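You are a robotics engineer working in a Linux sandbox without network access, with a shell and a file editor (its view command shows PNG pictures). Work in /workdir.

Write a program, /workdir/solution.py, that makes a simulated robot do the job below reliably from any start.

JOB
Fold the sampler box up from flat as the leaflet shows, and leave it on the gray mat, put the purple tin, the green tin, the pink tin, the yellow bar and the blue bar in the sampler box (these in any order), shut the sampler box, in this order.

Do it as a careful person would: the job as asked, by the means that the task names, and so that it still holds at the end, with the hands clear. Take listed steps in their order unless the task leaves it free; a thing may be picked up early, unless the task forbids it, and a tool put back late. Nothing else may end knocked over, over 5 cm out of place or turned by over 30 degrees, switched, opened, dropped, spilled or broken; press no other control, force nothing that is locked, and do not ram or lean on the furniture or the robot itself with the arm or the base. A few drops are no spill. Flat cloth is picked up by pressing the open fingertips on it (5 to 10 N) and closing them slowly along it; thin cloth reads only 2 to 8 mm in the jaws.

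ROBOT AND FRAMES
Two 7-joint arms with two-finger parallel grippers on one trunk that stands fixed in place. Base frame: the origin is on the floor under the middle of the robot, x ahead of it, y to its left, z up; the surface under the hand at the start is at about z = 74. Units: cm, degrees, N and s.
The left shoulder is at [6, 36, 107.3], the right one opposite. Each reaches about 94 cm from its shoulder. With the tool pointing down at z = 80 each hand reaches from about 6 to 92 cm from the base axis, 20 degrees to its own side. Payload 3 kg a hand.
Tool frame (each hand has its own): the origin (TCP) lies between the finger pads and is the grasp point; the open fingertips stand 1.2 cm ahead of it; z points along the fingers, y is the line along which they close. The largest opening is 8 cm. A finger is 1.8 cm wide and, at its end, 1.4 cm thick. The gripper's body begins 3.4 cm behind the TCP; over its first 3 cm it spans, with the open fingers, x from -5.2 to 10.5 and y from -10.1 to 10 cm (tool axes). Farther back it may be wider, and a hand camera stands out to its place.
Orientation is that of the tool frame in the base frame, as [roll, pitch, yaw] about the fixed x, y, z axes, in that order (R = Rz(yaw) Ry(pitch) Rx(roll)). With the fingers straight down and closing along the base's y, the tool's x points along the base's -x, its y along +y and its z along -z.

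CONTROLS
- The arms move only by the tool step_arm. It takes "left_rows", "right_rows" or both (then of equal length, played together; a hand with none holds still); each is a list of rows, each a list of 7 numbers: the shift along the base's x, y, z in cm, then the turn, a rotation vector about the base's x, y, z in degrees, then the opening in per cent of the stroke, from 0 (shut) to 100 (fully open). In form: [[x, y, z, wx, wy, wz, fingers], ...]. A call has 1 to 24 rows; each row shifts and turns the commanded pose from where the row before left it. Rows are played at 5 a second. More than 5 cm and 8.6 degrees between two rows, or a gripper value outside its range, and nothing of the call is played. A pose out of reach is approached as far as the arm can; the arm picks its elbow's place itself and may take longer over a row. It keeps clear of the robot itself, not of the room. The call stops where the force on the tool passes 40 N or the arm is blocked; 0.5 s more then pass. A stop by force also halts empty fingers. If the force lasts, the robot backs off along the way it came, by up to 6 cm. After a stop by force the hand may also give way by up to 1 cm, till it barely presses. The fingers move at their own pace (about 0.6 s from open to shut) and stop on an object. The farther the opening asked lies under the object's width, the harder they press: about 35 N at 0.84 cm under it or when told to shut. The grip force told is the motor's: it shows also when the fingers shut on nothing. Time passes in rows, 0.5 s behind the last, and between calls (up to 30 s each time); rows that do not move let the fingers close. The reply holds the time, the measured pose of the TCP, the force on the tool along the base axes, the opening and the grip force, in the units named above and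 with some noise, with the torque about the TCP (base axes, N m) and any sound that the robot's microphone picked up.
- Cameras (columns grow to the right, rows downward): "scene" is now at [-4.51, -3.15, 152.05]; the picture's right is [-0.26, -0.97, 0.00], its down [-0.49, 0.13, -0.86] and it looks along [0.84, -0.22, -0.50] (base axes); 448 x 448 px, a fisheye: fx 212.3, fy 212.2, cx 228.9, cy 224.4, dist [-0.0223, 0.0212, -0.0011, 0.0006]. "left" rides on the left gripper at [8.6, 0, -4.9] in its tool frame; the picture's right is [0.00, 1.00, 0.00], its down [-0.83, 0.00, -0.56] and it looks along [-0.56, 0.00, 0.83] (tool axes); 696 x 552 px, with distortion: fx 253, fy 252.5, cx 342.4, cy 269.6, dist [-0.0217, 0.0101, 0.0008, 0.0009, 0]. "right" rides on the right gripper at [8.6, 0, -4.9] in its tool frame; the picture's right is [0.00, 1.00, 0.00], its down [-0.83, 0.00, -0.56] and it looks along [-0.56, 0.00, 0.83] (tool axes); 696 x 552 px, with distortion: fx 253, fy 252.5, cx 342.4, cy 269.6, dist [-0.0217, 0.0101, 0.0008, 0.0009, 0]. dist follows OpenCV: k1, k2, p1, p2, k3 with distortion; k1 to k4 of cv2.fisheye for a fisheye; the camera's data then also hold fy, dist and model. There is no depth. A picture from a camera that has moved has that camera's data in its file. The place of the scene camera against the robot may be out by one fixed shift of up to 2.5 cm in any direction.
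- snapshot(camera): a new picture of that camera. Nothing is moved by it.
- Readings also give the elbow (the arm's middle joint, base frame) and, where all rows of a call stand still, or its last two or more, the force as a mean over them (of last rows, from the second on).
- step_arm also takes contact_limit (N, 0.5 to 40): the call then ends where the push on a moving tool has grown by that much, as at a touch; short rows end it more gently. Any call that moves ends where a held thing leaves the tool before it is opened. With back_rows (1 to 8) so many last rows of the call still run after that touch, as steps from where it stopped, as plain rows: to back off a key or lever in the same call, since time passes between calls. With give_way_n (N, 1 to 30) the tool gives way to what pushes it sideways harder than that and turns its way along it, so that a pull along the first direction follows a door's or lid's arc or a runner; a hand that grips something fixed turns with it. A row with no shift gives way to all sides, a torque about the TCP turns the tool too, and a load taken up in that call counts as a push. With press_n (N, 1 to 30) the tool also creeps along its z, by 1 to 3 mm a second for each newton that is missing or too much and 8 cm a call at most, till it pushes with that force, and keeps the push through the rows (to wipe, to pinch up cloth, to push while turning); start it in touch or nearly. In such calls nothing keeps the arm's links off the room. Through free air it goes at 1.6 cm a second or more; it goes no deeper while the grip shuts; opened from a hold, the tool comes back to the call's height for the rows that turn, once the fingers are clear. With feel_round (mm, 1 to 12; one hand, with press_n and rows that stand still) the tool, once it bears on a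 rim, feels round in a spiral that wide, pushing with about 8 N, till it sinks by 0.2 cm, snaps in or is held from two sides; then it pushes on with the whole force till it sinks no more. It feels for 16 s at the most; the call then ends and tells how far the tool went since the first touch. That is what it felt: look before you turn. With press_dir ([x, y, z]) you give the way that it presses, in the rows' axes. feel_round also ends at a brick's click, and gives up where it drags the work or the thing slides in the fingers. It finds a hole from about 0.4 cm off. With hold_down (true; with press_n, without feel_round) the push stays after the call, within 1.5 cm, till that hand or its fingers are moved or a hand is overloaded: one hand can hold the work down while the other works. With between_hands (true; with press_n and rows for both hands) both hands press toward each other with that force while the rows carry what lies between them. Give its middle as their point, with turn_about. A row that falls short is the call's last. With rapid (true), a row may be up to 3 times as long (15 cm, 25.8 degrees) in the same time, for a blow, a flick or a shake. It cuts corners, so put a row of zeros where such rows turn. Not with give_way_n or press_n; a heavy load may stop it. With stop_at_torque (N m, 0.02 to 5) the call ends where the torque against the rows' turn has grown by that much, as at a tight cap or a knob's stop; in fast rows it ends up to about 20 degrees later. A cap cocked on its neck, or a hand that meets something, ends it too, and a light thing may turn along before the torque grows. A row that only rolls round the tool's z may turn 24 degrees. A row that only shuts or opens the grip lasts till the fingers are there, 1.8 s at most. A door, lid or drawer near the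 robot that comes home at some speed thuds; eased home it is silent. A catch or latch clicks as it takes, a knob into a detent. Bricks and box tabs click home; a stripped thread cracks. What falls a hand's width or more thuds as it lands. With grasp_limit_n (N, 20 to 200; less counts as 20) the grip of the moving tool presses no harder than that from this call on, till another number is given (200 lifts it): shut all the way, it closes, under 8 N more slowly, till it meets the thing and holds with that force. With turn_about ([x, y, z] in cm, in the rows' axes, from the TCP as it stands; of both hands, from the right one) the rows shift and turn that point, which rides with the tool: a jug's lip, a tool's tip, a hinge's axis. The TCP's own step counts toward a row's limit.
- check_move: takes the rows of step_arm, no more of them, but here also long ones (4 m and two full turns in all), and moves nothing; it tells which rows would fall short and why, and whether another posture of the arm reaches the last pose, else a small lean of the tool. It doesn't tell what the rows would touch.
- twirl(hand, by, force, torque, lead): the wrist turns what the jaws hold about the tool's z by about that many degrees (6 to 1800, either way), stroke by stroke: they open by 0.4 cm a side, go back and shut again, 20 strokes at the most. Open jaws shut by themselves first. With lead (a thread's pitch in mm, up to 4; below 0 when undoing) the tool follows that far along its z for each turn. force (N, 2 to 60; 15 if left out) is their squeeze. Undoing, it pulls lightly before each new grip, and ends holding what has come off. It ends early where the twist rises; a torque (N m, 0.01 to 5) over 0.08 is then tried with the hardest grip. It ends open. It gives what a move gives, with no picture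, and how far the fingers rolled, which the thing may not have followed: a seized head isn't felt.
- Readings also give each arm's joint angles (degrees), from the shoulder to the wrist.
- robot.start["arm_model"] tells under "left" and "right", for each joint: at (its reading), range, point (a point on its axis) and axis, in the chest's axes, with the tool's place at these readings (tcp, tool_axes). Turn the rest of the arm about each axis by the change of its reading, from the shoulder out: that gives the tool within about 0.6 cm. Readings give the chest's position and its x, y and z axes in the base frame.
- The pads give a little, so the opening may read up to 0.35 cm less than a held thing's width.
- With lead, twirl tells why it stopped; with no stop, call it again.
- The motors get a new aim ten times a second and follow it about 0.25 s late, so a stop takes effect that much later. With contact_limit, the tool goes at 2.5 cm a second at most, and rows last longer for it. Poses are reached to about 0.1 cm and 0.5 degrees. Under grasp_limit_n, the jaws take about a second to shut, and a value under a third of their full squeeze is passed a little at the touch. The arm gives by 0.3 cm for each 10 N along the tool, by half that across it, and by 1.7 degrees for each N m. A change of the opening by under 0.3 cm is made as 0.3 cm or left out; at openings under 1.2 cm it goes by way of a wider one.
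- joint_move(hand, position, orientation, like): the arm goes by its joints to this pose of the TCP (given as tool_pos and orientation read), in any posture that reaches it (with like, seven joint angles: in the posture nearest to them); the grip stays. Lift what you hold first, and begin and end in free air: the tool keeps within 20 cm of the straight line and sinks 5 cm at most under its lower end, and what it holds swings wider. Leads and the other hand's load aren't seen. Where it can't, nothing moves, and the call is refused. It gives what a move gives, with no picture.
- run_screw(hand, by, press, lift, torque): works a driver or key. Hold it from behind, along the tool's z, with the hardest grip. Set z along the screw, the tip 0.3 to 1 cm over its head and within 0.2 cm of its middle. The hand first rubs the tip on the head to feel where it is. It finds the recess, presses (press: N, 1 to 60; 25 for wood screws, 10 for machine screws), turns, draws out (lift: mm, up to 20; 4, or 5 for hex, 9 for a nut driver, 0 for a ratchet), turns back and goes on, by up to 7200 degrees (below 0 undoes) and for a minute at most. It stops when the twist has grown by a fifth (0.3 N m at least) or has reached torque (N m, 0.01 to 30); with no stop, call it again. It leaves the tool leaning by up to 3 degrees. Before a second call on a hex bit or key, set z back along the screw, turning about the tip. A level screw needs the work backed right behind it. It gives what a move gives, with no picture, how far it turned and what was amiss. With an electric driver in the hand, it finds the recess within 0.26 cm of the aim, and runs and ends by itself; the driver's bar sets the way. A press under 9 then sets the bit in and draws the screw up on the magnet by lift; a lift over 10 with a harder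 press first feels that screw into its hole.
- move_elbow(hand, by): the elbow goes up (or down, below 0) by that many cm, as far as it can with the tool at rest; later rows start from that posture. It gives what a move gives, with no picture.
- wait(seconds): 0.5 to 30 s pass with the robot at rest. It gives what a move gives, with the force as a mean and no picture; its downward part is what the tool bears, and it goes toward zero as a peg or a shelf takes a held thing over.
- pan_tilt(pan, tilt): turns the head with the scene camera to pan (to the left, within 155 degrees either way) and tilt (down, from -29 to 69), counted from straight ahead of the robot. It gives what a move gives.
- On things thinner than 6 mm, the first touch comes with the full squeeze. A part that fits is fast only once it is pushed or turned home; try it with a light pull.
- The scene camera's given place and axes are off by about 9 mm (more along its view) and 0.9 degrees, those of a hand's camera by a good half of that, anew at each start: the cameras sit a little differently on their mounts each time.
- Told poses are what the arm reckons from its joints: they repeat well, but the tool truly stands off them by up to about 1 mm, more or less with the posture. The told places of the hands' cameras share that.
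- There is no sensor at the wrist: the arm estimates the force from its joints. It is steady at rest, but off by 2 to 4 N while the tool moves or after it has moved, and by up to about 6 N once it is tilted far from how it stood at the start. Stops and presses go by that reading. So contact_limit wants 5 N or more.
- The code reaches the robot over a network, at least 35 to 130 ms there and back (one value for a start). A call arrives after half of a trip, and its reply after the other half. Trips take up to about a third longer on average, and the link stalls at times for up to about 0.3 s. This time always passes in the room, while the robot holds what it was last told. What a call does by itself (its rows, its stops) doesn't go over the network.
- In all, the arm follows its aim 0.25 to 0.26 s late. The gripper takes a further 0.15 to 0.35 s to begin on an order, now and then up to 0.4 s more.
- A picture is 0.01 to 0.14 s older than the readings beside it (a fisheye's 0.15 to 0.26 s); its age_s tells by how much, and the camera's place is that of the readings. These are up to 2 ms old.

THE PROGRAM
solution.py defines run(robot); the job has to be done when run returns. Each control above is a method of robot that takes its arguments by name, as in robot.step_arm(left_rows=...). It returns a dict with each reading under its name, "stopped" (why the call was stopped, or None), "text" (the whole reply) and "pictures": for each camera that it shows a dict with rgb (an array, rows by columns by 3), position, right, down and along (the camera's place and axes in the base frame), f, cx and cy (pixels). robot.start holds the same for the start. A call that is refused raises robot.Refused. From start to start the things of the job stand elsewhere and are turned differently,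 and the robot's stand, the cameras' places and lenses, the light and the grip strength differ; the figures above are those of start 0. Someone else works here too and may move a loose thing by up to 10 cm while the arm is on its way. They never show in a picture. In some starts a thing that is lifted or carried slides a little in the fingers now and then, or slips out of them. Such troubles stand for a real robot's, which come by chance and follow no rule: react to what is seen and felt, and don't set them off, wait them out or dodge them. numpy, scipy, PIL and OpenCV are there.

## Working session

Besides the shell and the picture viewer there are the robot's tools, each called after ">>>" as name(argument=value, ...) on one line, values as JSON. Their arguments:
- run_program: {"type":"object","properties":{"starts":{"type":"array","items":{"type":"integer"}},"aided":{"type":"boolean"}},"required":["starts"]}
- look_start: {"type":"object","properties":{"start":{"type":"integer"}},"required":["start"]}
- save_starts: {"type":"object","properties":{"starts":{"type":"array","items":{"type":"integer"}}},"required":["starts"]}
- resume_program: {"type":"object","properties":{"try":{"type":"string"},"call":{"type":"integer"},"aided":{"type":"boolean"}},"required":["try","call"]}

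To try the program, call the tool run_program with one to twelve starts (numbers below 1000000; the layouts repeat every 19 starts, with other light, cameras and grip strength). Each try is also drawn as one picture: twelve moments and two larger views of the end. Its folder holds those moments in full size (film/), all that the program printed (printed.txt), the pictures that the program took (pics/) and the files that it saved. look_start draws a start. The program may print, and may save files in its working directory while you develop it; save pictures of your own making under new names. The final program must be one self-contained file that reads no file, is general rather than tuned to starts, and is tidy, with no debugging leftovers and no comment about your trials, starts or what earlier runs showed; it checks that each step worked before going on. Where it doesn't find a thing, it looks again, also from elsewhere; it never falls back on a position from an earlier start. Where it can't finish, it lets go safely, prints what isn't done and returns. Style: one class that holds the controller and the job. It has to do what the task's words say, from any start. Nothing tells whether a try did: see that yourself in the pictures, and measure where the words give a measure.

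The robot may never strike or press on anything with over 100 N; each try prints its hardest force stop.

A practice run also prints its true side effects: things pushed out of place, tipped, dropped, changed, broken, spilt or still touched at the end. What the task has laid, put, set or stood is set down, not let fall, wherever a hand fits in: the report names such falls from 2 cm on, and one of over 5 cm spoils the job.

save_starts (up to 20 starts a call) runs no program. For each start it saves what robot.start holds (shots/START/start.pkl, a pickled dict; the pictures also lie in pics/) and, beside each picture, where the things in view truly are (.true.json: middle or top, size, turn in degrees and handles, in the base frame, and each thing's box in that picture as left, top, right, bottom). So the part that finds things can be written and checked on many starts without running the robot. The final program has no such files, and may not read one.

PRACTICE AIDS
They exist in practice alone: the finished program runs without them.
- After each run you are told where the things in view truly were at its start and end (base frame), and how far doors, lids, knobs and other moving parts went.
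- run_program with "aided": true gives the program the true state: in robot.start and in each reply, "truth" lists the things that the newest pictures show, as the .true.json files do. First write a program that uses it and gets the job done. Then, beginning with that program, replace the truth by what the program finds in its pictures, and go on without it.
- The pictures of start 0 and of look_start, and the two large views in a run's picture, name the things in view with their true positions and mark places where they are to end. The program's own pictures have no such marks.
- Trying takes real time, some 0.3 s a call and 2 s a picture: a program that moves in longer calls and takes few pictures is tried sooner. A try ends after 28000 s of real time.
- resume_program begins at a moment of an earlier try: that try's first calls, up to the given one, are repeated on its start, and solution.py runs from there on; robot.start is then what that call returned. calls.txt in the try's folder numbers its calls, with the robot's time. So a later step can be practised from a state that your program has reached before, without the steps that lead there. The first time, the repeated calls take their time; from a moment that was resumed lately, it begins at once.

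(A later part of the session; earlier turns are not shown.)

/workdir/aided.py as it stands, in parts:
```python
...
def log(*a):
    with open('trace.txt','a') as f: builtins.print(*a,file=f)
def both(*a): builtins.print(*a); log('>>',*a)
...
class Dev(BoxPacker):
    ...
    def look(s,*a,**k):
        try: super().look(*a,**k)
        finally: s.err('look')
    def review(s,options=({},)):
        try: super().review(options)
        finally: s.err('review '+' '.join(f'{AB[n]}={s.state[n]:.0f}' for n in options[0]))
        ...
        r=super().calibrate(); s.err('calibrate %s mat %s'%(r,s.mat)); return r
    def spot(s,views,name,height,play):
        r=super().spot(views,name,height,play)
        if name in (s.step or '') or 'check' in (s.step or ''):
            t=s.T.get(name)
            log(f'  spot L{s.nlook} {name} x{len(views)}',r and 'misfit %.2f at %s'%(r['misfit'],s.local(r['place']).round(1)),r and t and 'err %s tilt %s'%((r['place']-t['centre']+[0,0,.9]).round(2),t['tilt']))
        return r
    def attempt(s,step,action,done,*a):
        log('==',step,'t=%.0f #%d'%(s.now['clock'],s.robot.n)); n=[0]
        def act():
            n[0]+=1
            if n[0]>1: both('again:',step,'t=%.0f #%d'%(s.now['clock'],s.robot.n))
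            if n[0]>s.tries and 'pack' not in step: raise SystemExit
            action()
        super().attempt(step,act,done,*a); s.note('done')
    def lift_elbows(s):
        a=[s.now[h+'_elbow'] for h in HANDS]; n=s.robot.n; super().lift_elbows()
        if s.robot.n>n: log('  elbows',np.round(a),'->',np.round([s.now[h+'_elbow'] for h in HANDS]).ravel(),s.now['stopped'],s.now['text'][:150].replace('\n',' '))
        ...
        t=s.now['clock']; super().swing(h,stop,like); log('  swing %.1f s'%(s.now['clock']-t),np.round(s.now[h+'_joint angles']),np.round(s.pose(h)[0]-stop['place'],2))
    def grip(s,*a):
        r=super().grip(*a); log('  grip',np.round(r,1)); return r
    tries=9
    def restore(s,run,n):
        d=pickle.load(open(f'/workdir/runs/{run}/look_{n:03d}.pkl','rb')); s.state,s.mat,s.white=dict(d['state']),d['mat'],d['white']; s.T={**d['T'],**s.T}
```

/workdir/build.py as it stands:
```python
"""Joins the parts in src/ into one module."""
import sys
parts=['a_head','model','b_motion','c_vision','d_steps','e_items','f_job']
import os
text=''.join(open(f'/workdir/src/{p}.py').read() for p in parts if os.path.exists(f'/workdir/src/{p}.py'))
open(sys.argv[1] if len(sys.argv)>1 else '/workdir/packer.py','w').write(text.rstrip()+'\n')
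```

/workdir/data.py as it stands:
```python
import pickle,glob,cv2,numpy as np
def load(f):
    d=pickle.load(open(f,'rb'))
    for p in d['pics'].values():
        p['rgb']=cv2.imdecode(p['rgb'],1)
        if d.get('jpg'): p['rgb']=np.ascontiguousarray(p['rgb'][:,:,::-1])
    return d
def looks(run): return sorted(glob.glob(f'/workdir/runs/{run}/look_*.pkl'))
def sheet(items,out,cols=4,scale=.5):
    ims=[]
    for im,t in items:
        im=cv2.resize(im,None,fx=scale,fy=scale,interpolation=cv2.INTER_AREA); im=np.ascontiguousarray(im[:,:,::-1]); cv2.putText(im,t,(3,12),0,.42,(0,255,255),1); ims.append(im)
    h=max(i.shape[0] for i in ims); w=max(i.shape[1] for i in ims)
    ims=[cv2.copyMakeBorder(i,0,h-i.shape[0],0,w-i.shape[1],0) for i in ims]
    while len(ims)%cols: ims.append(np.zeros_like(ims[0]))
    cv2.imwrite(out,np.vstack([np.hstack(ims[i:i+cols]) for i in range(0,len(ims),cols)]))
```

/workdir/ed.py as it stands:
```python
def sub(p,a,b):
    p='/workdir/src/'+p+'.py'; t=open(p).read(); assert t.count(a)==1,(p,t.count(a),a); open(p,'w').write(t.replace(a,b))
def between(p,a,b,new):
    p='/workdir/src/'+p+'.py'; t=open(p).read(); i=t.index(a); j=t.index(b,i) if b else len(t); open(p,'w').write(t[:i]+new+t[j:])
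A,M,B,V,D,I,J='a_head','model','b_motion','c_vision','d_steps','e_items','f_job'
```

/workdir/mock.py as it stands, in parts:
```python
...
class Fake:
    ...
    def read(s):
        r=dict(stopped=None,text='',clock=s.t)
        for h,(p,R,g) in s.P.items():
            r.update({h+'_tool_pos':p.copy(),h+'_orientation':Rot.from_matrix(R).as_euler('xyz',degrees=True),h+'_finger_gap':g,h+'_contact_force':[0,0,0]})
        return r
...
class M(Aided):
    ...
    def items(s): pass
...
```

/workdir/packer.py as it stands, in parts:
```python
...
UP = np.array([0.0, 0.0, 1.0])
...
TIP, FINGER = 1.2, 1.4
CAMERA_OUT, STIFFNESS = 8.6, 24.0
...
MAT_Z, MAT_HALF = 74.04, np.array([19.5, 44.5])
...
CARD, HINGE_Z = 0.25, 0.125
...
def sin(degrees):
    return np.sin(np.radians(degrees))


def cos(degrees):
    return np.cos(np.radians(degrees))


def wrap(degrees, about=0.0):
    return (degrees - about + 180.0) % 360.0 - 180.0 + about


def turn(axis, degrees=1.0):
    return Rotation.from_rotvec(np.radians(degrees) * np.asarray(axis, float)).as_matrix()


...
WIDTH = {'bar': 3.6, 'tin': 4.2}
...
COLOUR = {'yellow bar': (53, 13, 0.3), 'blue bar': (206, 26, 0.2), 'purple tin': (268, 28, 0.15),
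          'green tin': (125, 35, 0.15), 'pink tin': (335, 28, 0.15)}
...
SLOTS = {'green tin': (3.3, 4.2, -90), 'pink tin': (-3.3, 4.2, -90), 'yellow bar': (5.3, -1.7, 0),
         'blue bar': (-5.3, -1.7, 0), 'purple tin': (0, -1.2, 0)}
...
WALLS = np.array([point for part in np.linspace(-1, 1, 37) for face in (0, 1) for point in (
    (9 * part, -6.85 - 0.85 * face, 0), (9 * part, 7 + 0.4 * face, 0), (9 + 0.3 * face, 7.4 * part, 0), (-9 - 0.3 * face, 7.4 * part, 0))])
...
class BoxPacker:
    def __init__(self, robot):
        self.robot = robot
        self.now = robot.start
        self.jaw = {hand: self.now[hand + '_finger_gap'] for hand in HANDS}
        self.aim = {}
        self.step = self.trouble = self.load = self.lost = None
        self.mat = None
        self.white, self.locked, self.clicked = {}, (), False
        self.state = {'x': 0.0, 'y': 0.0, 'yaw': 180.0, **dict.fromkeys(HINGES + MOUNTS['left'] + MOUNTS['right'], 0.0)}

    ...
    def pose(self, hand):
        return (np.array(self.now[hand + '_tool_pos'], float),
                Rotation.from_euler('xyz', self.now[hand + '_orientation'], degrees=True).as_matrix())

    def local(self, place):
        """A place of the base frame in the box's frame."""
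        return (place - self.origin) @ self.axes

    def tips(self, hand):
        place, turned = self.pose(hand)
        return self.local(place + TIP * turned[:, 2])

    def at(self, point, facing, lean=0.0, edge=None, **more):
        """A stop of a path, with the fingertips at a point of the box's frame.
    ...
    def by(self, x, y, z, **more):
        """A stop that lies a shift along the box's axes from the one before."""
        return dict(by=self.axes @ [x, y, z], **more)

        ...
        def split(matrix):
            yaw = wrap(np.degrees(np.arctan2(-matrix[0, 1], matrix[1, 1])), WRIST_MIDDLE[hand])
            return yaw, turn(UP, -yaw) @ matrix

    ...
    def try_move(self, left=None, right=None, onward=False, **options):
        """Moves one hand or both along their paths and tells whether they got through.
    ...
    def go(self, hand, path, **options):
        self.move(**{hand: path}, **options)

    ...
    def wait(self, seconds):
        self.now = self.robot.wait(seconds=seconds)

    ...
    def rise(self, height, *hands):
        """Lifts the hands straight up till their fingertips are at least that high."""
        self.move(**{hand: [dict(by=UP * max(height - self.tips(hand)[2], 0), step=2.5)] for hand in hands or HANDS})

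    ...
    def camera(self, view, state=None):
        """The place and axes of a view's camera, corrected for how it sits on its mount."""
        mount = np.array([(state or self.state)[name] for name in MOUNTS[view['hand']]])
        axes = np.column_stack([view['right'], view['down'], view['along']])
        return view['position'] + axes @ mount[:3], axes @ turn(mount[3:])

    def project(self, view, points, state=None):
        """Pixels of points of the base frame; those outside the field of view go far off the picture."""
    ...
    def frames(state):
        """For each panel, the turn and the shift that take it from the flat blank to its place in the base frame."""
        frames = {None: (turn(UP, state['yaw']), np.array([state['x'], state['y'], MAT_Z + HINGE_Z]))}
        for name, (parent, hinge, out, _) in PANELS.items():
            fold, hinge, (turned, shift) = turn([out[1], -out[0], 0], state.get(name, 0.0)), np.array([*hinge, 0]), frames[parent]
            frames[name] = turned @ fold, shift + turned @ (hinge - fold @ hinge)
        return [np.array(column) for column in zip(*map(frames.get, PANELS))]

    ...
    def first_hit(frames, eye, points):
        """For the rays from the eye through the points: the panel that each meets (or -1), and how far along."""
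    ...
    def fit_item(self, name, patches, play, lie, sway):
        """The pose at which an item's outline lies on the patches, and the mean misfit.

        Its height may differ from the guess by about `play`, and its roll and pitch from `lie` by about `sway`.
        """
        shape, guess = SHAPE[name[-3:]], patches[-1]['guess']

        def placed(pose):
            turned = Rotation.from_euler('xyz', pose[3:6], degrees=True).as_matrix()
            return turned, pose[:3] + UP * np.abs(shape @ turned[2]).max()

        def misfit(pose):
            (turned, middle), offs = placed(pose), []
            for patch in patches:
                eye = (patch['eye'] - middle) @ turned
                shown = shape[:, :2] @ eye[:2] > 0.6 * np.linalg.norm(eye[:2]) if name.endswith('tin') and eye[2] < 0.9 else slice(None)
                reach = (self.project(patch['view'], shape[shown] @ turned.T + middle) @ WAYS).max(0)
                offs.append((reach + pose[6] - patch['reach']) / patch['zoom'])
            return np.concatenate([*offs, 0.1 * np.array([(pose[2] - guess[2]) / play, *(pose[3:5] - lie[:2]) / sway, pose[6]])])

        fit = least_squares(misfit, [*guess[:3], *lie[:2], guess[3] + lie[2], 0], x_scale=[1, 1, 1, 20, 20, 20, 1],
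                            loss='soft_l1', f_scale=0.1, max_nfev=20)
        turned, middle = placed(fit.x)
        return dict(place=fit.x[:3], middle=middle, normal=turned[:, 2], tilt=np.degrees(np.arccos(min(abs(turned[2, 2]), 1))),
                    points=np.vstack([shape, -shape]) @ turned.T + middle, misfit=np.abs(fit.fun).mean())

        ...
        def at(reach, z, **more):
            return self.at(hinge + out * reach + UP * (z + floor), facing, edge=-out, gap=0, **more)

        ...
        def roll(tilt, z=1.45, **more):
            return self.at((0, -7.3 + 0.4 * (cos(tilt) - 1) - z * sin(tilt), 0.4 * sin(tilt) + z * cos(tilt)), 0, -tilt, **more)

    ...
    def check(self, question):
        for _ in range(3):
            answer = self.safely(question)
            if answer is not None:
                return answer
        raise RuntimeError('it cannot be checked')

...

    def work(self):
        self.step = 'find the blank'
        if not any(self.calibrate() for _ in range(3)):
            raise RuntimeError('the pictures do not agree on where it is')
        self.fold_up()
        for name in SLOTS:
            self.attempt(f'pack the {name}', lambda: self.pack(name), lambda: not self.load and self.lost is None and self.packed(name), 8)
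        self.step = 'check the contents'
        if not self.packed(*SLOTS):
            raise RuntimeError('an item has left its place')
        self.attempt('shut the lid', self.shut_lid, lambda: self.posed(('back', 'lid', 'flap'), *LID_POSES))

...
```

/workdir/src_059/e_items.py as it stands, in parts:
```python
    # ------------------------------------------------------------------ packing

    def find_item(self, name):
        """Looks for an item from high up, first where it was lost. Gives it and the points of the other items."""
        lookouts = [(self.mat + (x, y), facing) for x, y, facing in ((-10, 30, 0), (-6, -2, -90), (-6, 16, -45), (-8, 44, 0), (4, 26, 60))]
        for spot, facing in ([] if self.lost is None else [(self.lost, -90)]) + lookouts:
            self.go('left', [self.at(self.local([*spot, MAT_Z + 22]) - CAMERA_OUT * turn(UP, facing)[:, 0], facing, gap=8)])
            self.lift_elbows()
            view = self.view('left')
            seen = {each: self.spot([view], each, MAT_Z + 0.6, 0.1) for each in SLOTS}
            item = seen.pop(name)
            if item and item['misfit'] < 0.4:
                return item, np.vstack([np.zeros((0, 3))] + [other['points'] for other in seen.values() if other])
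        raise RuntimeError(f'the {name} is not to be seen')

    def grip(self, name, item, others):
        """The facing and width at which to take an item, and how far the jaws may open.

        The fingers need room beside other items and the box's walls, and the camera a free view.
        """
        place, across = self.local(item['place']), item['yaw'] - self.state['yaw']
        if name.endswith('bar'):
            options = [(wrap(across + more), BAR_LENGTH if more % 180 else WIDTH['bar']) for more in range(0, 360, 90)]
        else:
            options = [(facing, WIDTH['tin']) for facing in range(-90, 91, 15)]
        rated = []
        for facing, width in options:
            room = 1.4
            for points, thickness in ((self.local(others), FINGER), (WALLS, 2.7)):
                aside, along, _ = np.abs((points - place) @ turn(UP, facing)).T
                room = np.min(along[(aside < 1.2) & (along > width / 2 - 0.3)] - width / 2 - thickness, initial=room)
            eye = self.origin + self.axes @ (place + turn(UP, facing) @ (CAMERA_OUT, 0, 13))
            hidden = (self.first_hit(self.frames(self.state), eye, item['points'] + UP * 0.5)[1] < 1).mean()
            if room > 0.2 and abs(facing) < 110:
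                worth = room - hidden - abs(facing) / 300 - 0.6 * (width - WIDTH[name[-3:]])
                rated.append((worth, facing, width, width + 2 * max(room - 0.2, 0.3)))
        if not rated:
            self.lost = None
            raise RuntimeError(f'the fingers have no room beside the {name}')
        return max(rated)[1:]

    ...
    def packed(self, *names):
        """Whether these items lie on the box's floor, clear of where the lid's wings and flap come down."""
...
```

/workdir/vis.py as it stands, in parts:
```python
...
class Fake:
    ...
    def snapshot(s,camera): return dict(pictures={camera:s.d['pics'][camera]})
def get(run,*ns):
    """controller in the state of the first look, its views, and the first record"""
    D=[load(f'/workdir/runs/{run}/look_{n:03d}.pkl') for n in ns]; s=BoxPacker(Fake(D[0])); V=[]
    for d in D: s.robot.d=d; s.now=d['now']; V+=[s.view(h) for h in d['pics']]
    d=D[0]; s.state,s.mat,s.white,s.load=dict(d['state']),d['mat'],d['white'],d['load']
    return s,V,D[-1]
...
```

```bash
cd /workdir && python3 - <<'E'
from ed import *
sub(V,"points=np.vstack([shape, -shape]) @","points=np.vstack([shape, -shape, shape / 2]) @")
open('src/e_items.py','w').write('''    # ------------------------------------------------------------------ packing

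    def find_item(self, name):
        """Looks for an item from high up, first where it was lost. Gives it and the points of the other items."""
        lookouts = [(self.mat + (x, y), facing) for x, y, facing in ((-10, 30, 0), (-6, -2, -90), (-6, 16, -45), (-8, 44, 0), (4, 26, 60))]
        for spot, facing in ([] if self.lost is None else [(self.lost, -90)]) + lookouts:
            self.go('left', [self.at(self.local([*spot, MAT_Z + 22]) - CAMERA_OUT * turn(UP, facing)[:, 0], facing, gap=8)])
            self.lift_elbows()
            view = self.view('left')
            item = self.spot([view], name, MAT_Z + 0.6, 0.1, doubt=0.2)
            if item and item['misfit'] < 0.4:
                others = [self.spot([view], each, MAT_Z + 0.6, 0.1) for each in SLOTS if each != name]
                return item, self.local(np.vstack([np.zeros((0, 3))] + [other['points'] for other in others if other]))
        raise RuntimeError(f'the {name} is not to be seen')

    @staticmethod
    def clearance(place, *obstacles):
        """How far a place is, on the level, from the box's walls and other obstacles."""
        return np.linalg.norm(np.vstack([WALLS, *obstacles])[:, :2] - place[:2], axis=1).min()

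    def grip(self, name, item, others):
        """The facing and width at which to take an item and how far the jaws may open, or None if the fingers have no room."""
        place, body, rated = self.local(item['place']), self.local(item['points'])[:, :2], []
        facings = wrap(cv2.minAreaRect(np.float32(body))[2] + np.arange(0, 360, 15))
        widths = np.ptp(body @ [-sin(facings), cos(facings)], axis=0)
        usable = (widths < np.minimum(np.roll(widths, 1), np.roll(widths, -1)) + 0.1) & (np.abs(facings) < 110)
        for facing, width in zip(facings[usable], widths[usable]):
            room = 1.4
            for points, thickness in ((others if place[2] < 1.6 else others[:0], FINGER), (WALLS, 2.7)):
                aside, along, _ = np.abs((points - place) @ turn(UP, facing)).T
                room = np.min(along[(aside < 1.2) & (along > width / 2 - 0.3)] - width / 2 - thickness, initial=room)
            if room > 0.2:
                worth = room - abs(facing) / 300 - 0.6 * abs(width - WIDTH[name[-3:]])
                rated.append((worth, facing, width, width + 2 * max(room - 0.2, 0.3)))
        return max(rated)[1:] if rated else None

    def outlook(self, item, wanted):
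        """The facing, near the wanted one, at which the box does not hide an item from the camera."""
        def cost(facing):
            eye = item['place'] + self.axes @ turn(UP, facing) @ (CAMERA_OUT, 0, 14)
            return (self.first_hit(self.frames(self.state), eye, item['points'] + UP * 0.5)[1] < 1).mean() + abs(facing - wanted) / 2000

        return min([wanted, *range(-105, 106, 15)], key=cost)

    def sight(self, name):
        """Two close views give an item's place, the height that it lies at and how it lies."""
        item, others = self.find_item(name)
        for _ in range(3):
            (x, y, _), views = self.local(item['place']), []
            facing = self.outlook(item, (self.grip(name, item, others) or (0,))[0])
            aside = 5 * turn(UP, facing)[:, 1]
            for point in ((x, y, 9.5) + aside * np.sign(aside @ ((0, -15, 0) - np.array([x, y, 0]))), (x, y, 8)):
                self.go('left', [self.at(point, facing, gap=8)])
                views.append(self.view('left'))
            item = self.spot(views, name, MAT_Z + 0.6, 1.0, doubt=0.12) or self.spot(views[1:], name, MAT_Z + 0.6, 0.1, doubt=0.2)
            if not item:
                break
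            if item['misfit'] < 0.2 and np.linalg.norm(self.local(item['place'])[:2] - (x, y)) < 2:
                return item, others
        raise RuntimeError(f'the {name} was not where it had been seen')

    def holds(self):
        return abs(self.now['left_finger_gap'] - self.load['width']) < 0.5

    def take(self, name, item, others, facing, width, gap):
        """Near the box the fingers go less deep, so that the gripper's body stays above the walls.

        An item that is held aslant or by the wrong sides gets a free spot before the box, to be put down there first.
        """
        (x, y, middle), floor = self.local(item['middle']), max(item['place'][2] - MAT_Z, 0)
        z = max(floor + 0.5, middle - 1.2, 1.15 if self.clearance((x, y)) < 11.5 else 0)
        self.go('left', [self.at((x, y, 8), facing, gap=gap, rows=4)])
        if not self.try_move(left=[self.at((x, y, z), facing, step=0.5)], contact_limit=12):
            z = self.tips('left')[2] + 0.1
            if z > middle + 0.5:
                raise RuntimeError(f'the fingers did not get down beside the {name}')
            self.go('left', [self.at((x, y, z), facing)])
        self.go('left', [dict(gap=0, rows=7)], grasp_limit_n=20)
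        self.load, self.lost = dict(name=name, width=width, below=z - floor, source=self.pose('left')), None
        if item['tilt'] > 12 or abs(width - WIDTH[name[-3:]]) > 0.4:
            self.load['aside'] = max([(across, -16) for across in (0, 5, -5, 10)], key=lambda spot: min(self.clearance(spot, others), 7.5))
        if not self.holds():
            raise RuntimeError(f'the fingers missed the {name}')
        self.go('left', [self.at((x, y, 7 + self.load['below']), facing, step=2)])

    def stroke(self, start, facing, shift, **options):
        """The shut left fingers come down to a point, or onto what lies there, and move on by a shift."""
        self.go('left', [self.at((*start[:2], 9), facing, gap=0, rows=5)])
        self.try_move(left=[self.at(start, facing, step=0.4)], contact_limit=7)
        self.go('left', [dict(rows=2), self.by(*shift, step=0.4)], **options)
        self.rise(9, 'left')
        self.lost = self.pose('left')[0][:2]

    def tip_over(self, item):
        """Pushes an item that stands on edge over onto its underside."""
        x, y, _ = -item['normal'] @ self.axes
        angle, top = np.degrees(np.arctan2(y, x)), self.local(item['points'])[:, 2].max()
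        start = np.append(self.local(item['place'])[:2] - 2.7 * np.array([cos(angle), sin(angle)]), top - 1)
        self.stroke(start, wrap(2 * angle) / 2, (4 * cos(angle), 4 * sin(angle), 0.8))

    def make_room(self, name, item, others):
        """Drags a hemmed-in item by its top to where the fingers have room."""
        def worth(shift):
            moved = {key: item[key] + self.axes @ shift for key in ('place', 'points')}
            return self.clearance(self.local(moved['place']), others) + bool(self.grip(name, moved, others))

        shift = max((reach * turn(UP, angle)[:, 0] for reach in (1, 2, 3) for angle in range(0, 360, 30)), key=worth)
        self.stroke(self.local(item['middle']) + UP * 0.6, self.outlook(item, 0), 1.1 * shift, press_n=5, press_dir=[0, 0, -1])

    def set_down(self, path):
        """Lowers the held item along the path, as far as it goes freely, and lets go of it."""
        if not self.try_move(left=path, contact_limit=10):
            if not self.holds() or self.pose('left')[0][2] > path[-1]['place'][2] + 2:
                raise RuntimeError(self.now['stopped'] or 'a pose is out of reach')
        gap, self.load = self.load['width'] + 0.7, None
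        self.go('left', [dict(gap=gap, rows=4), dict(by=UP * 8, step=2)])

    def put_aside(self):
        spot, below = self.load['aside'], self.load['below']
        self.go('left', [self.at((*spot, 7 + below), -90)])
        self.set_down([self.at((*spot, below + 0.1), -90, step=0.5)])
        self.lost = self.pose('left')[0][:2]

    def put_in(self, name):
        """An item comes in over the middle of the front wall, goes down there, and on to its slot just above the floor.

        One that is packed a second time goes straight down to its slot, as the middle is taken by then.
        """
        (x, y, facing), below = SLOTS[name], self.load['below']
        stops = [(x, y)] if name in self.packed else [(0.4 * x, -1.5), (x, min(y, -0.5)), (x, y)]
        outside = [(0.4 * x, -13)] if self.tips('left')[1] < -15 else []
        self.go('left', [self.at((*spot, 7 + below), facing) for spot in outside + stops[:1]])
        self.look()
        place, turned = self.pose('left')
        held = self.spot([self.view('left')], name, place[2] - TIP - below, 0.1)
        slid = (held['place'] - place) @ turned[:, 0] if held and held['misfit'] < 0.22 else 0.0
        shift = -turned[:, 0] @ self.axes * (slid if abs(slid) > 0.4 else 0.0)
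        self.go('left', [self.at(shift + (*stops[0], 7 + below), facing)])
        self.set_down([self.at(shift + (*stop, max(1.2, CARD + below + 0.25)), facing, step=0.5) for stop in stops])

    def pack(self, name):
        """Packs an item, or brings one that lies badly a step nearer to being packed."""
        if not self.load:
            item, others = self.sight(name)
            grip = self.grip(name, item, others)
            if item['tilt'] > 75 and self.clearance(self.local(item['place']), others) > 6.5:
                return self.tip_over(item)
            if not grip:
                return self.make_room(name, item, others)
            self.take(name, item, others, *grip)
        if 'aside' in self.load:
            self.put_aside()
        else:
            self.put_in(name)

    def astray(self, *names):
        """Those of the items that are not seen inside the box, clear of the lid and of where its wings and flap come down."""
        missing = list(names)
        for x, y in ((0, 6), (2.5, 9), (-2.5, 3)):
            self.go('left', [self.at((x, y, 12), -90)])
            self.lift_elbows()
            self.look()
            view = self.view('left')
            for name in tuple(missing):
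                item = self.spot([view], name, MAT_Z + CARD, 0.1, doubt=0.25)
                if item and item['misfit'] < 0.25 and (np.abs(self.local(item['points']) - (0, 0.5, 0)) < (8.5, 6.8, 5)).all():
                    missing.remove(name)
            if not missing:
                break
        return missing

''')
sub(B,"        self.white, self.locked, self.clicked = {}, (), False","        self.white, self.locked, self.clicked, self.packed = {}, (), False, set()")
sub(J,'''    def work(self):''','''    def stow(self, name):
        """An item that has slipped from the fingers is taken up again, wherever it has fallen."""
        def done():
            if self.trouble:
                self.review()
            return not self.load and self.lost is None and not self.astray(name)

        self.attempt(f'pack the {name}', lambda: self.pack(name), done, 12)
        self.packed.add(name)

    def work(self):''')
between(J,"        for name in SLOTS:\n            self.attempt(f'pack","        self.attempt('shut the lid'",'''        for name in SLOTS:
            self.stow(name)
        self.step = 'check the contents'
        for name in self.check(lambda: self.astray(*SLOTS)):
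            self.stow(name)
''')
t=open('aided.py').read()
t=t.replace("""    def spot(s,views,name,height,play):
        r=super().spot(views,name,height,play)""","""    def spot(s,views,name,height,play,doubt=np.inf):
        r=super().spot(views,name,height,play,doubt)""").replace("""r and t and 'err %s tilt %s'%((r['place']-t['centre']+[0,0,.9]).round(2),t['tilt']))""","""r and t and 'err %s tilt %.0f/%s'%((r['middle']-t['centre']).round(2),r['tilt'],t['tilt']))""")
t=t.replace("""    def grip(s,*a):
        r=super().grip(*a); log('  grip',np.round(r,1)); return r
""","""    def take(s,name,item,others,*g): log('  take',np.round(g,1),'tilt %.0f'%item['tilt']); super().take(name,item,others,*g); log('  holds',{k:np.round(v,1) for k,v in s.load.items() if k in('width','below','aside')},s.now['left_finger_gap'])
    def stroke(s,a,f,b,**o): log('  stroke',np.round(a,1),round(f),np.round(b,1),'drag' if o else 'tip'); super().stroke(a,f,b,**o)
""")
open('aided.py','w').write(t)
E
python3 build.py && python3 -c "import packer" && cat > solution.py <<'E'
import sys
sys.path.insert(0,'/workdir')
from aided import *
def run(robot):
    s=Dev(robot); s.restore('059_start65',114); s.locked='front', 'top', 'inner', 'near side', 'far side', 'near front ear', 'far front ear'
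    s.lost=s.pose('left')[0][:2]
    s.stow('purple tin')
    print(s.check(lambda: s.astray(*SLOTS)))
E
```

```text
(no output)
```

>>> resume_program(try="059_start65", call=362, aided=true)

```text
start 65: the program ran to its end; ended at 615 s after 35 calls; force stops 0; side effects: none; picture: runs/060_start65/film.png
truly, at the start (base frame, cm): sampler box middle [58.5, -7.8, 74.2], turned 173.0 degrees; gray mat top [57.1, -6.0, 74.0], turned -90.0 degrees; purple tin middle [58.8, 23.8, 75.9], turned -125.0 degrees; sampler box inside top [58.5, -7.9, 74.3], turned 173.0 degrees; green tin middle [51.4, 28.9, 75.9], turned -125.0 degrees; pink tin middle [44.1, 34.1, 75.9], turned -125.0 degrees; yellow bar middle [59.9, 32.3, 75.9], turned -125.0 degrees; blue bar middle [51.7, 38.0, 75.9], turned -125.0 degrees; cream prep board middle [53.6, 32.0, 74.5], turned -125.0 degrees; sampler box right side middle [46.8, -6.5, 74.2], turned to -0.0 degrees (shut 90.0, open 0.0); sampler box right front ear middle [48.0, 3.7, 74.2], turned to -0.0 degrees (shut 90.0, open 0.0); sampler box right back ear middle [45.7, -16.5, 74.2], turned to 0.0 degrees (shut 90.0, open 0.0); sampler box front wall middle [59.6, 2.3, 74.2], turned to -0.0 degrees (shut 90.0, open 0.0); sampler box wall top middle [60.0, 5.2, 74.2], turned to -0.0 degrees (shut 90.0, open 0.0); sampler box back wall middle [57.3, -17.9, 74.2], turned to -0.0 degrees (shut 90.0, open 0.0); sampler box inner wall middle [60.3, 8.1, 74.2], turned to -0.0 degrees (shut 90.0, open 0.0)
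truly, at the end (base frame, cm): sampler box middle [58.4, -9.1, 74.2], turned -178.0 degrees; gray mat top [57.1, -6.0, 74.0], turned -90.0 degrees; purple tin middle [58.4, -7.9, 75.2], turned -116.0 degrees; sampler box inside top [58.4, -9.2, 74.3], turned -178.0 degrees; green tin middle [55.3, -13.6, 75.2], turned 145.0 degrees; pink tin middle [61.8, -13.1, 75.2], turned 146.0 degrees; yellow bar middle [52.8, -7.6, 75.2], turned -88.0 degrees; blue bar middle [63.4, -7.3, 75.2], turned -88.0 degrees; sampler box lid flap middle [59.3, -33.2, 86.5], turned to 61.2 degrees (shut 90.0, open 0.0); sampler box left back ear middle [64.9, -15.8, 76.8], turned to 95.0 degrees (shut 90.0, open 0.0); sampler box right back ear middle [52.3, -16.2, 76.8], turned to 96.3 degrees (shut 90.0, open 0.0); sampler box back wall middle [58.7, -18.9, 75.5], turned to 31.4 degrees (shut 90.0, open 0.0); sampler box lid middle [59.0, -27.2, 80.6], turned to -0.1 degrees (shut 90.0, open 0.0); sampler box left lid wing middle [67.6, -26.1, 82.5], turned to 95.3 degrees (shut 90.0, open 0.0); sampler box left side middle [67.5, -8.7, 76.8], turned to 89.2 degrees (shut 90.0, open 0.0); sampler box right lid wing middle [50.4, -26.7, 82.5], turned to 94.2 degrees (shut 90.0, open 0.0)
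truly, parts that move: sampler box right side turns from 90 (shut) to 0 (open) degrees: -0 at the start, -0 to 141.7 on the way, 89.2 at the end; sampler box right front ear turns from 90 (shut) to 0 (open) degrees: -0 at the start, -11.8 to 172 on the way, 89.6 at the end; sampler box right back ear turns from 90 (shut) to 0 (open) degrees: 0 at the start, -11.8 to 172 on the way, 96.3 at the end; sampler box front wall turns from 90 (shut) to 0 (open) degrees: -0 at the start, -0 to 90.6 on the way, 89.5 at the end; sampler box wall top turns from 90 (shut) to 0 (open) degrees: -0 at the start, -0.1 to 98.8 on the way, 88.3 at the end; sampler box back wall turns from 90 (shut) to 0 (open) degrees: -0 at the start, -0.2 to 31.4 on the way, 31.4 at the end; sampler box inner wall turns from 90 (shut) to 0 (open) degrees: -0 at the start, -0 to 107.2 on the way, 90.9 at the end; sampler box lid flap turns from 90 (shut) to 0 (open) degrees: 0 at the start, 0 to 122.6 on the way, 61.2 at the end
again: pack the purple tin t=587 #10
[]
```

```bash
cd /workdir && cat runs/060_start65/trace.txt | cut -c1-180
```

```text
== pack the purple tin t=572 #0
  spot L1 purple tin x1 misfit 0.03 at [ -1.8 -31.7   0.3] err [ 0.13 -0.6  -0.67] tilt 79/90
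  spot L3 purple tin x2 misfit 0.06 at [ -1.7 -32.3   1. ] err [-0.01 -0.03 -0.01] tilt 84/90
  stroke [ -2.1 -29.6   4.3] -80 [ 0.7 -3.9  0.8] tip
  MOVED purple tin [-0.8  1.8 -1.3] tilt 0 t=583
>> again: pack the purple tin t=587 #10
  spot L4 purple tin x1 misfit 0.01 at [ -0.9 -34.1   0.6] err [-0.03 -0.08 -0.36] tilt 0/0
  spot L6 purple tin x2 misfit 0.04 at [ -0.9 -34.    1. ] err [ 0.   -0.11  0.08] tilt 0/0
  take [4.7 4.3 6.7] tilt 0
  holds {'width': np.float64(4.3), 'below': np.float64(0.5)} 4.15
  look L8 82:0.96 at 58.3 -9.1 182.4 err -0.06 0.05 0.3 
  spot L9 purple tin x1 misfit 0.11 at [ 0.  -1.5  7. ] err [ 0.05 -0.09 -0.08] tilt 0/1
  look L11 119:0.95 at 58.4 -9.0 182.4 err -0.05 0.15 0.3 
  spot L12 purple tin x1 misfit 0.03 at [-0.1 -1.   0.3] err [-0.04 -0.04 -0.  ] tilt 0/0
done t=614 #31 q6=20| L 0.0 6.0 12.0 F -0 0 -0 g5.0 | R 0.2 32.9 18.3 F -1 1 -0 g3.2 | box -0.0 0.1 y-0 nS=89 nFE=90 nBE=96 FW=90 WT=88 BW=31 IW=91 FL=61 nW=94 fW=95 fBE=95 fS=89 f
  look L14 121:0.96 at 58.3 -8.9 182.4 err -0.07 0.15 0.2 FL 61:54
  spot L15 purple tin x1 misfit 0.04 at [-0.1 -1.   0.3] err [-0.04 -0.05 -0.01] tilt 0/0
```

```bash
cd /workdir && grep -n "== pack the green\|review BW" runs/059_start{65,55,56,63}/trace.txt | cut -c1-140 && cat > drops.py <<'E'
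"""Practice only: drops items on purpose to exercise the recovery."""
from aided import *
LOCKED='front', 'top', 'inner', 'near side', 'far side', 'near front ear', 'far front ear'
class Drops(Dev):
    todo=0
    def put_in(s,name):
        if not s.todo: return super().put_in(name)
        s.todo-=1; g=s.rng; kind=g.choice(s.kinds)
        x,y={'box':(g.uniform(-3,3),g.uniform(-5,0)),'wall':(g.uniform(-4,4),g.uniform(-11,-6)),'board':(g.uniform(-6,6),g.uniform(-34,-22))}[kind]
        facing=g.uniform(-60,20); tilt=g.uniform(-20,35)*(g.random()<.7); v=turn(UP,g.uniform(45,135))[:,0]*g.uniform(0,2.2)
        def at(p,**m):
            stop=s.at(p,facing,**m); stop['turned']=stop['turned']@turn([0,1,0],tilt); return stop
        p=np.array([x,y,8.0])
        s.go('left',[at(p-2*v)])
        s.go('left',[at(p-2*v,gap=s.load['width']+1.2),at(p+v,rows=3)]); s.wait(1); s.robot.snapshot(camera='left')
        t=s.T[name]; log('  DROPPED',kind,p.round(1),'tilt %.0f'%tilt,'->',s.local(np.array(t['centre'])).round(1),'tilt',t['tilt'])
        raise RuntimeError('dropped')
    def series(s,run,look,seed,each,kinds):
        s.restore(run,look); s.locked=LOCKED; s.rng=np.random.default_rng(seed); s.kinds=kinds
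        for name in SLOTS:
            for _ in range(each):
                s.todo=1
                try: s.stow(name)
                except RuntimeError as e: both('FAILED',name,e); return
        both('astray',s.check(lambda: s.astray(*SLOTS)))
    def stow(s,name):
        super().stow(name); s.packed.discard(name)
E
cat > solution.py <<'E'
import sys
sys.path.insert(0,'/workdir')
from drops import *
def run(robot): Drops(robot).series('059_start65',83,1,3,['box','box','wall','board'])
E
```

```text
runs/059_start65/trace.txt:113:  review BW=32 LID=-1 L82 63:1.00 41:0.98 at 58.4 -9.2 182.3 err 0.00 -0.07 0.2 BW -0:32
runs/059_start65/trace.txt:115:== pack the green tin t=440 #271
runs/059_start55/trace.txt:110:  review BW=34 LID=-2 L76 75:0.99 35:0.62 at 58.4 -13.8 181.8 err 0.06 -0.04 0.1 BW -0:34
runs/059_start55/trace.txt:112:== pack the green tin t=433 #261
runs/059_start55/trace.txt:175:  review BW=89 LID=89 FL=88 L118 146:0.96 146:0.93 at 58.4 -13.3 180.9 err 0.07 -0.05 0.1 
runs/059_start56/trace.txt:110:  review BW=32 LID=-1 L72 74:1.00 22:0.95 at 58.0 -14.0 180.4 err -0.05 -0.14 0.1 BW -0:32
runs/059_start56/trace.txt:112:== pack the green tin t=425 #257
runs/059_start56/trace.txt:175:  review BW=89 LID=86 FL=89 L114 152:0.99 92:0.97 at 58.1 -13.0 180.0 err -0.03 0.01 0.0 
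runs/059_start63/trace.txt:114:  review BW=36 LID=0 L88 68:1.00 13:0.00 at 58.1 -9.2 181.4 err -0.01 -0.13 0.5 BW -0:36
runs/059_start63/trace.txt:116:== pack the green tin t=452 #279
runs/059_start63/trace.txt:181:  review BW=89 LID=86 FL=89 L130 152:0.99 83:0.97 at 58.1 -8.8 181.8 err -0.04 -0.01 0.9 
```

>>> resume_program(try="059_start65", call=271, aided=true)

```text
start 65: the program ran to its end; ended at 724 s after 208 calls; force stops 0; side effects: sample tin1 was dropped, not set down; green tin was let fall 6 cm into its place; picture: runs/061_start65/film.png
truly, at the start (base frame, cm): sampler box middle [58.5, -7.8, 74.2], turned 173.0 degrees; gray mat top [57.1, -6.0, 74.0], turned -90.0 degrees; purple tin middle [58.8, 23.8, 75.9], turned -125.0 degrees; sampler box inside top [58.5, -7.9, 74.3], turned 173.0 degrees; green tin middle [51.4, 28.9, 75.9], turned -125.0 degrees; pink tin middle [44.1, 34.1, 75.9], turned -125.0 degrees; yellow bar middle [59.9, 32.3, 75.9], turned -125.0 degrees; blue bar middle [51.7, 38.0, 75.9], turned -125.0 degrees; cream prep board middle [53.6, 32.0, 74.5], turned -125.0 degrees; sampler box right side middle [46.8, -6.5, 74.2], turned to -0.0 degrees (shut 90.0, open 0.0); sampler box right front ear middle [48.0, 3.7, 74.2], turned to -0.0 degrees (shut 90.0, open 0.0); sampler box right back ear middle [45.7, -16.5, 74.2], turned to 0.0 degrees (shut 90.0, open 0.0); sampler box front wall middle [59.6, 2.3, 74.2], turned to -0.0 degrees (shut 90.0, open 0.0); sampler box wall top middle [60.0, 5.2, 74.2], turned to -0.0 degrees (shut 90.0, open 0.0); sampler box back wall middle [57.3, -17.9, 74.2], turned to -0.0 degrees (shut 90.0, open 0.0); sampler box inner wall middle [60.3, 8.1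, 74.2], turned to -0.0 degrees (shut 90.0, open 0.0)
truly, at the end (base frame, cm): sampler box middle [58.4, -9.0, 74.2], turned -178.0 degrees; gray mat top [57.1, -6.0, 74.0], turned -90.0 degrees; purple tin middle [58.8, 23.8, 75.9], turned -125.0 degrees; sampler box inside top [58.4, -9.2, 74.3], turned -178.0 degrees; green tin middle [55.0, -5.7, 75.2], turned -177.0 degrees; pink tin middle [44.1, 34.1, 75.9], turned -125.0 degrees; yellow bar middle [59.9, 32.3, 75.9], turned -125.0 degrees; blue bar middle [51.7, 38.0, 75.9], turned -125.0 degrees; sampler box lid flap middle [59.3, -33.2, 86.5], turned to 61.2 degrees (shut 90.0, open 0.0); sampler box wall top middle [58.1, -1.7, 79.4], turned to 88.3 degrees (shut 90.0, open 0.0); sampler box front wall middle [58.1, -1.5, 76.8], turned to 89.5 degrees (shut 90.0, open 0.0); sampler box inner wall middle [58.1, -2.1, 76.8], turned to 90.9 degrees (shut 90.0, open 0.0); sampler box right front ear middle [51.9, -2.0, 76.8], turned to 89.6 degrees (shut 90.0, open 0.0); sampler box left front ear middle [64.3, -1.5, 76.8], turned to 89.6 degrees (shut 90.0, open 0.0); sampler box lid middle [59.0, -27.2, 80.6], turned to -0.1 degrees (shut 90.0, open 0.0); sampler box left lid wing middle [67.6, -26.1, 82.5], turned to 95.3 degrees (shut 90.0, open 0.0)
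truly, parts that move: sampler box right side turns from 90 (shut) to 0 (open) degrees: -0 at the start, -0 to 141.7 on the way, 89.2 at the end; sampler box right front ear turns from 90 (shut) to 0 (open) degrees: -0 at the start, -11.8 to 172 on the way, 89.6 at the end; sampler box right back ear turns from 90 (shut) to 0 (open) degrees: 0 at the start, -11.8 to 172 on the way, 97 at the end; sampler box front wall turns from 90 (shut) to 0 (open) degrees: -0 at the start, -0 to 90.6 on the way, 89.5 at the end; sampler box wall top turns from 90 (shut) to 0 (open) degrees: -0 at the start, -0.1 to 98.8 on the way, 88.3 at the end; sampler box back wall turns from 90 (shut) to 0 (open) degrees: -0 at the start, -0.2 to 31.4 on the way, 31.3 at the end; sampler box inner wall turns from 90 (shut) to 0 (open) degrees: -0 at the start, -0 to 107.2 on the way, 90.9 at the end; sampler box lid flap turns from 90 (shut) to 0 (open) degrees: 0 at the start, 0 to 122.6 on the way, 61.2 at the end
pack the green tin: dropped
again: pack the green tin t=466 #19
pack the green tin: the green tin is not to be seen
again: pack the green tin t=489 #36
pack the green tin: the green tin is not to be seen
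again: pack the green tin t=512 #53
pack the green tin: the green tin is not to be seen
again: pack the green tin t=534 #70
pack the green tin: the green tin is not to be seen
again: pack the green tin t=556 #87
pack the green tin: the green tin is not to be seen
again: pack the green tin t=582 #104
pack the green tin: the green tin is not to be seen
again: pack the green tin t=606 #122
pack the green tin: the green tin is not to be seen
again: pack the green tin t=630 #139
pack the green tin: the green tin is not to be seen
again: pack the green tin t=653 #156
pack the green tin: the green tin is not to be seen
again: pack the green tin t=677 #174
pack the green tin: the green tin is not to be seen
again: pack the green tin t=700 #191
pack the green tin: the green tin is not to be seen
FAILED green tin it did not work in 12 tries
```

```bash
cd /workdir && grep -v "^  look\|  review\|^done\|MOVED\|holds\|again\|: dropped" runs/061_start65/trace.txt | awk '/^  spot/{ if($4=="tin"||$4=="bar"){ if($5=="x1" && $7<0.2) next } } {print substr($0,1,150)}'; python3 vis.py 059_start63 87 88
```

```text
== pack the green tin t=440 #0
  spot L3 green tin x2 misfit 0.04 at [  5.4 -38.3   1. ] err [ 0.04 -0.05  0.03] tilt 0/0
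  take [-4.3  4.2  6.6] tilt 0
  DROPPED box [ 2.7 -4.3  8. ] tilt 10 -> [ 3.3 -3.6  1.2] tilt 180
  spot L6 green tin x1 None None
  spot L7 green tin x1 None None
  spot L8 green tin x1 None None
  spot L9 green tin x1 None None
  spot L10 green tin x1 None None
  spot L11 green tin x1 None None
>> pack the green tin: the green tin is not to be seen
  spot L14 green tin x1 None None
  spot L15 green tin x1 None None
  spot L16 green tin x1 None None
  spot L17 green tin x1 None None
  spot L18 green tin x1 None None
  spot L19 green tin x1 None None
>> pack the green tin: the green tin is not to be seen
  spot L22 green tin x1 None None
  spot L23 green tin x1 None None
  spot L24 green tin x1 None None
  spot L25 green tin x1 None None
  spot L26 green tin x1 None None
  spot L27 green tin x1 None None
>> pack the green tin: the green tin is not to be seen
  spot L30 green tin x1 None None
  spot L31 green tin x1 None None
  spot L32 green tin x1 None None
  spot L33 green tin x1 None None
  spot L34 green tin x1 None None
  spot L35 green tin x1 None None
>> pack the green tin: the green tin is not to be seen
  spot L38 green tin x1 None None
  spot L39 green tin x1 None None
  spot L40 green tin x1 None None
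  spot L41 green tin x1 None None
  spot L42 green tin x1 None None
  spot L43 green tin x1 None None
>> pack the green tin: the green tin is not to be seen
  spot L46 green tin x1 None None
  spot L47 green tin x1 None None
  spot L48 green tin x1 None None
  spot L49 green tin x1 None None
  spot L50 green tin x1 None None
  spot L51 green tin x1 None None
>> pack the green tin: the green tin is not to be seen
  elbows [[ 26.  34. 133.]
 [ 19. -41. 137.]] -> [ 25.  32. 134.  19. -41. 137.] None clock: 605.8 left_tool_pos: [57.76, 5.81, 92.23] left_orientation: [179.8, -0.2, 92.3] left
  spot L54 green tin x1 None None
  spot L55 green tin x1 None None
  spot L56 green tin x1 None None
  spot L57 green tin x1 None None
  spot L58 green tin x1 None None
  spot L59 green tin x1 None None
>> pack the green tin: the green tin is not to be seen
  spot L62 green tin x1 None None
  spot L63 green tin x1 None None
  spot L64 green tin x1 None None
  spot L65 green tin x1 None None
  spot L66 green tin x1 None None
  spot L67 green tin x1 None None
>> pack the green tin: the green tin is not to be seen
  spot L70 green tin x1 None None
  spot L71 green tin x1 None None
  spot L72 green tin x1 None None
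  spot L73 green tin x1 None None
  spot L74 green tin x1 None None
  spot L75 green tin x1 None None
>> pack the green tin: the green tin is not to be seen
  elbows [[ 26.  34. 133.]
 [ 19. -41. 137.]] -> [ 25.  32. 134.  19. -41. 137.] None clock: 676.8 left_tool_pos: [57.76, 5.87, 92.29] left_orientation: [-179.7, 0.1, 92.0] left
  spot L78 green tin x1 None None
  spot L79 green tin x1 None None
  spot L80 green tin x1 None None
  spot L81 green tin x1 None None
  spot L82 green tin x1 None None
  spot L83 green tin x1 None None
>> pack the green tin: the green tin is not to be seen
  spot L86 green tin x1 None None
  spot L87 green tin x1 None None
  spot L88 green tin x1 None None
  spot L89 green tin x1 None None
  spot L90 green tin x1 None None
  spot L91 green tin x1 None None
>> pack the green tin: the green tin is not to be seen
>> FAILED green tin it did not work in 12 tries
```

```bash
cd /workdir && cat > crops.py <<'E'
"""Enlarged crops round an item's true place, with its colour mask."""
from vis import *
def crop2(s,v,name,c,r=4.5):
    hsv = cv2.cvtColor(cv2.GaussianBlur(v['rgb'] / s.white[v['hand']], (0, 0), 1.0), cv2.COLOR_RGB2HSV)
    hue, spread, least = COLOUR[name]
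    mask = np.uint8((np.abs(wrap(hsv[..., 0] - hue)) < spread) & (hsv[..., 1] > least+2/(hsv[...,2]+1)))
    P=s.project(v,np.array(c)+r*np.vstack([np.eye(3)[:2],-np.eye(3)[:2]])); c=P.mean(0); z=150/np.abs(P-c).max()
    M=np.array([[z,0,150-z*c[0]],[0,z,150-z*c[1]]]); im=cv2.warpAffine(v['rgb'],M,(300,300),flags=cv2.INTER_CUBIC); m=cv2.warpAffine(mask,M,(300,300),flags=cv2.INTER_NEAREST)
    cv2.drawContours(im,cv2.findContours(m,cv2.RETR_LIST,1)[0],-1,(255,0,0),1)
    return im
if __name__=='__main__':
    run,name=sys.argv[1:3]; ims=[]
    for n in map(int,sys.argv[3:]):
        s,V,d=get(run,n); ims.append((crop2(s,V[0],name,d['T'][name]['centre']),f"{n} {d['tag'].split('/')[-1]} t{d['T'][name]['tilt']}"))
    sheet(ims,'/workdir/pics/c.png',min(len(ims),4),1)
E
python3 crops.py 061_start65 "green tin" 4 5 6 7 8 9 10 11
```

```text
/workdir/crops.py:7: RuntimeWarning: divide by zero encountered in scalar divide
  P=s.project(v,np.array(c)+r*np.vstack([np.eye(3)[:2],-np.eye(3)[:2]])); c=P.mean(0); z=150/np.abs(P-c).max()
```

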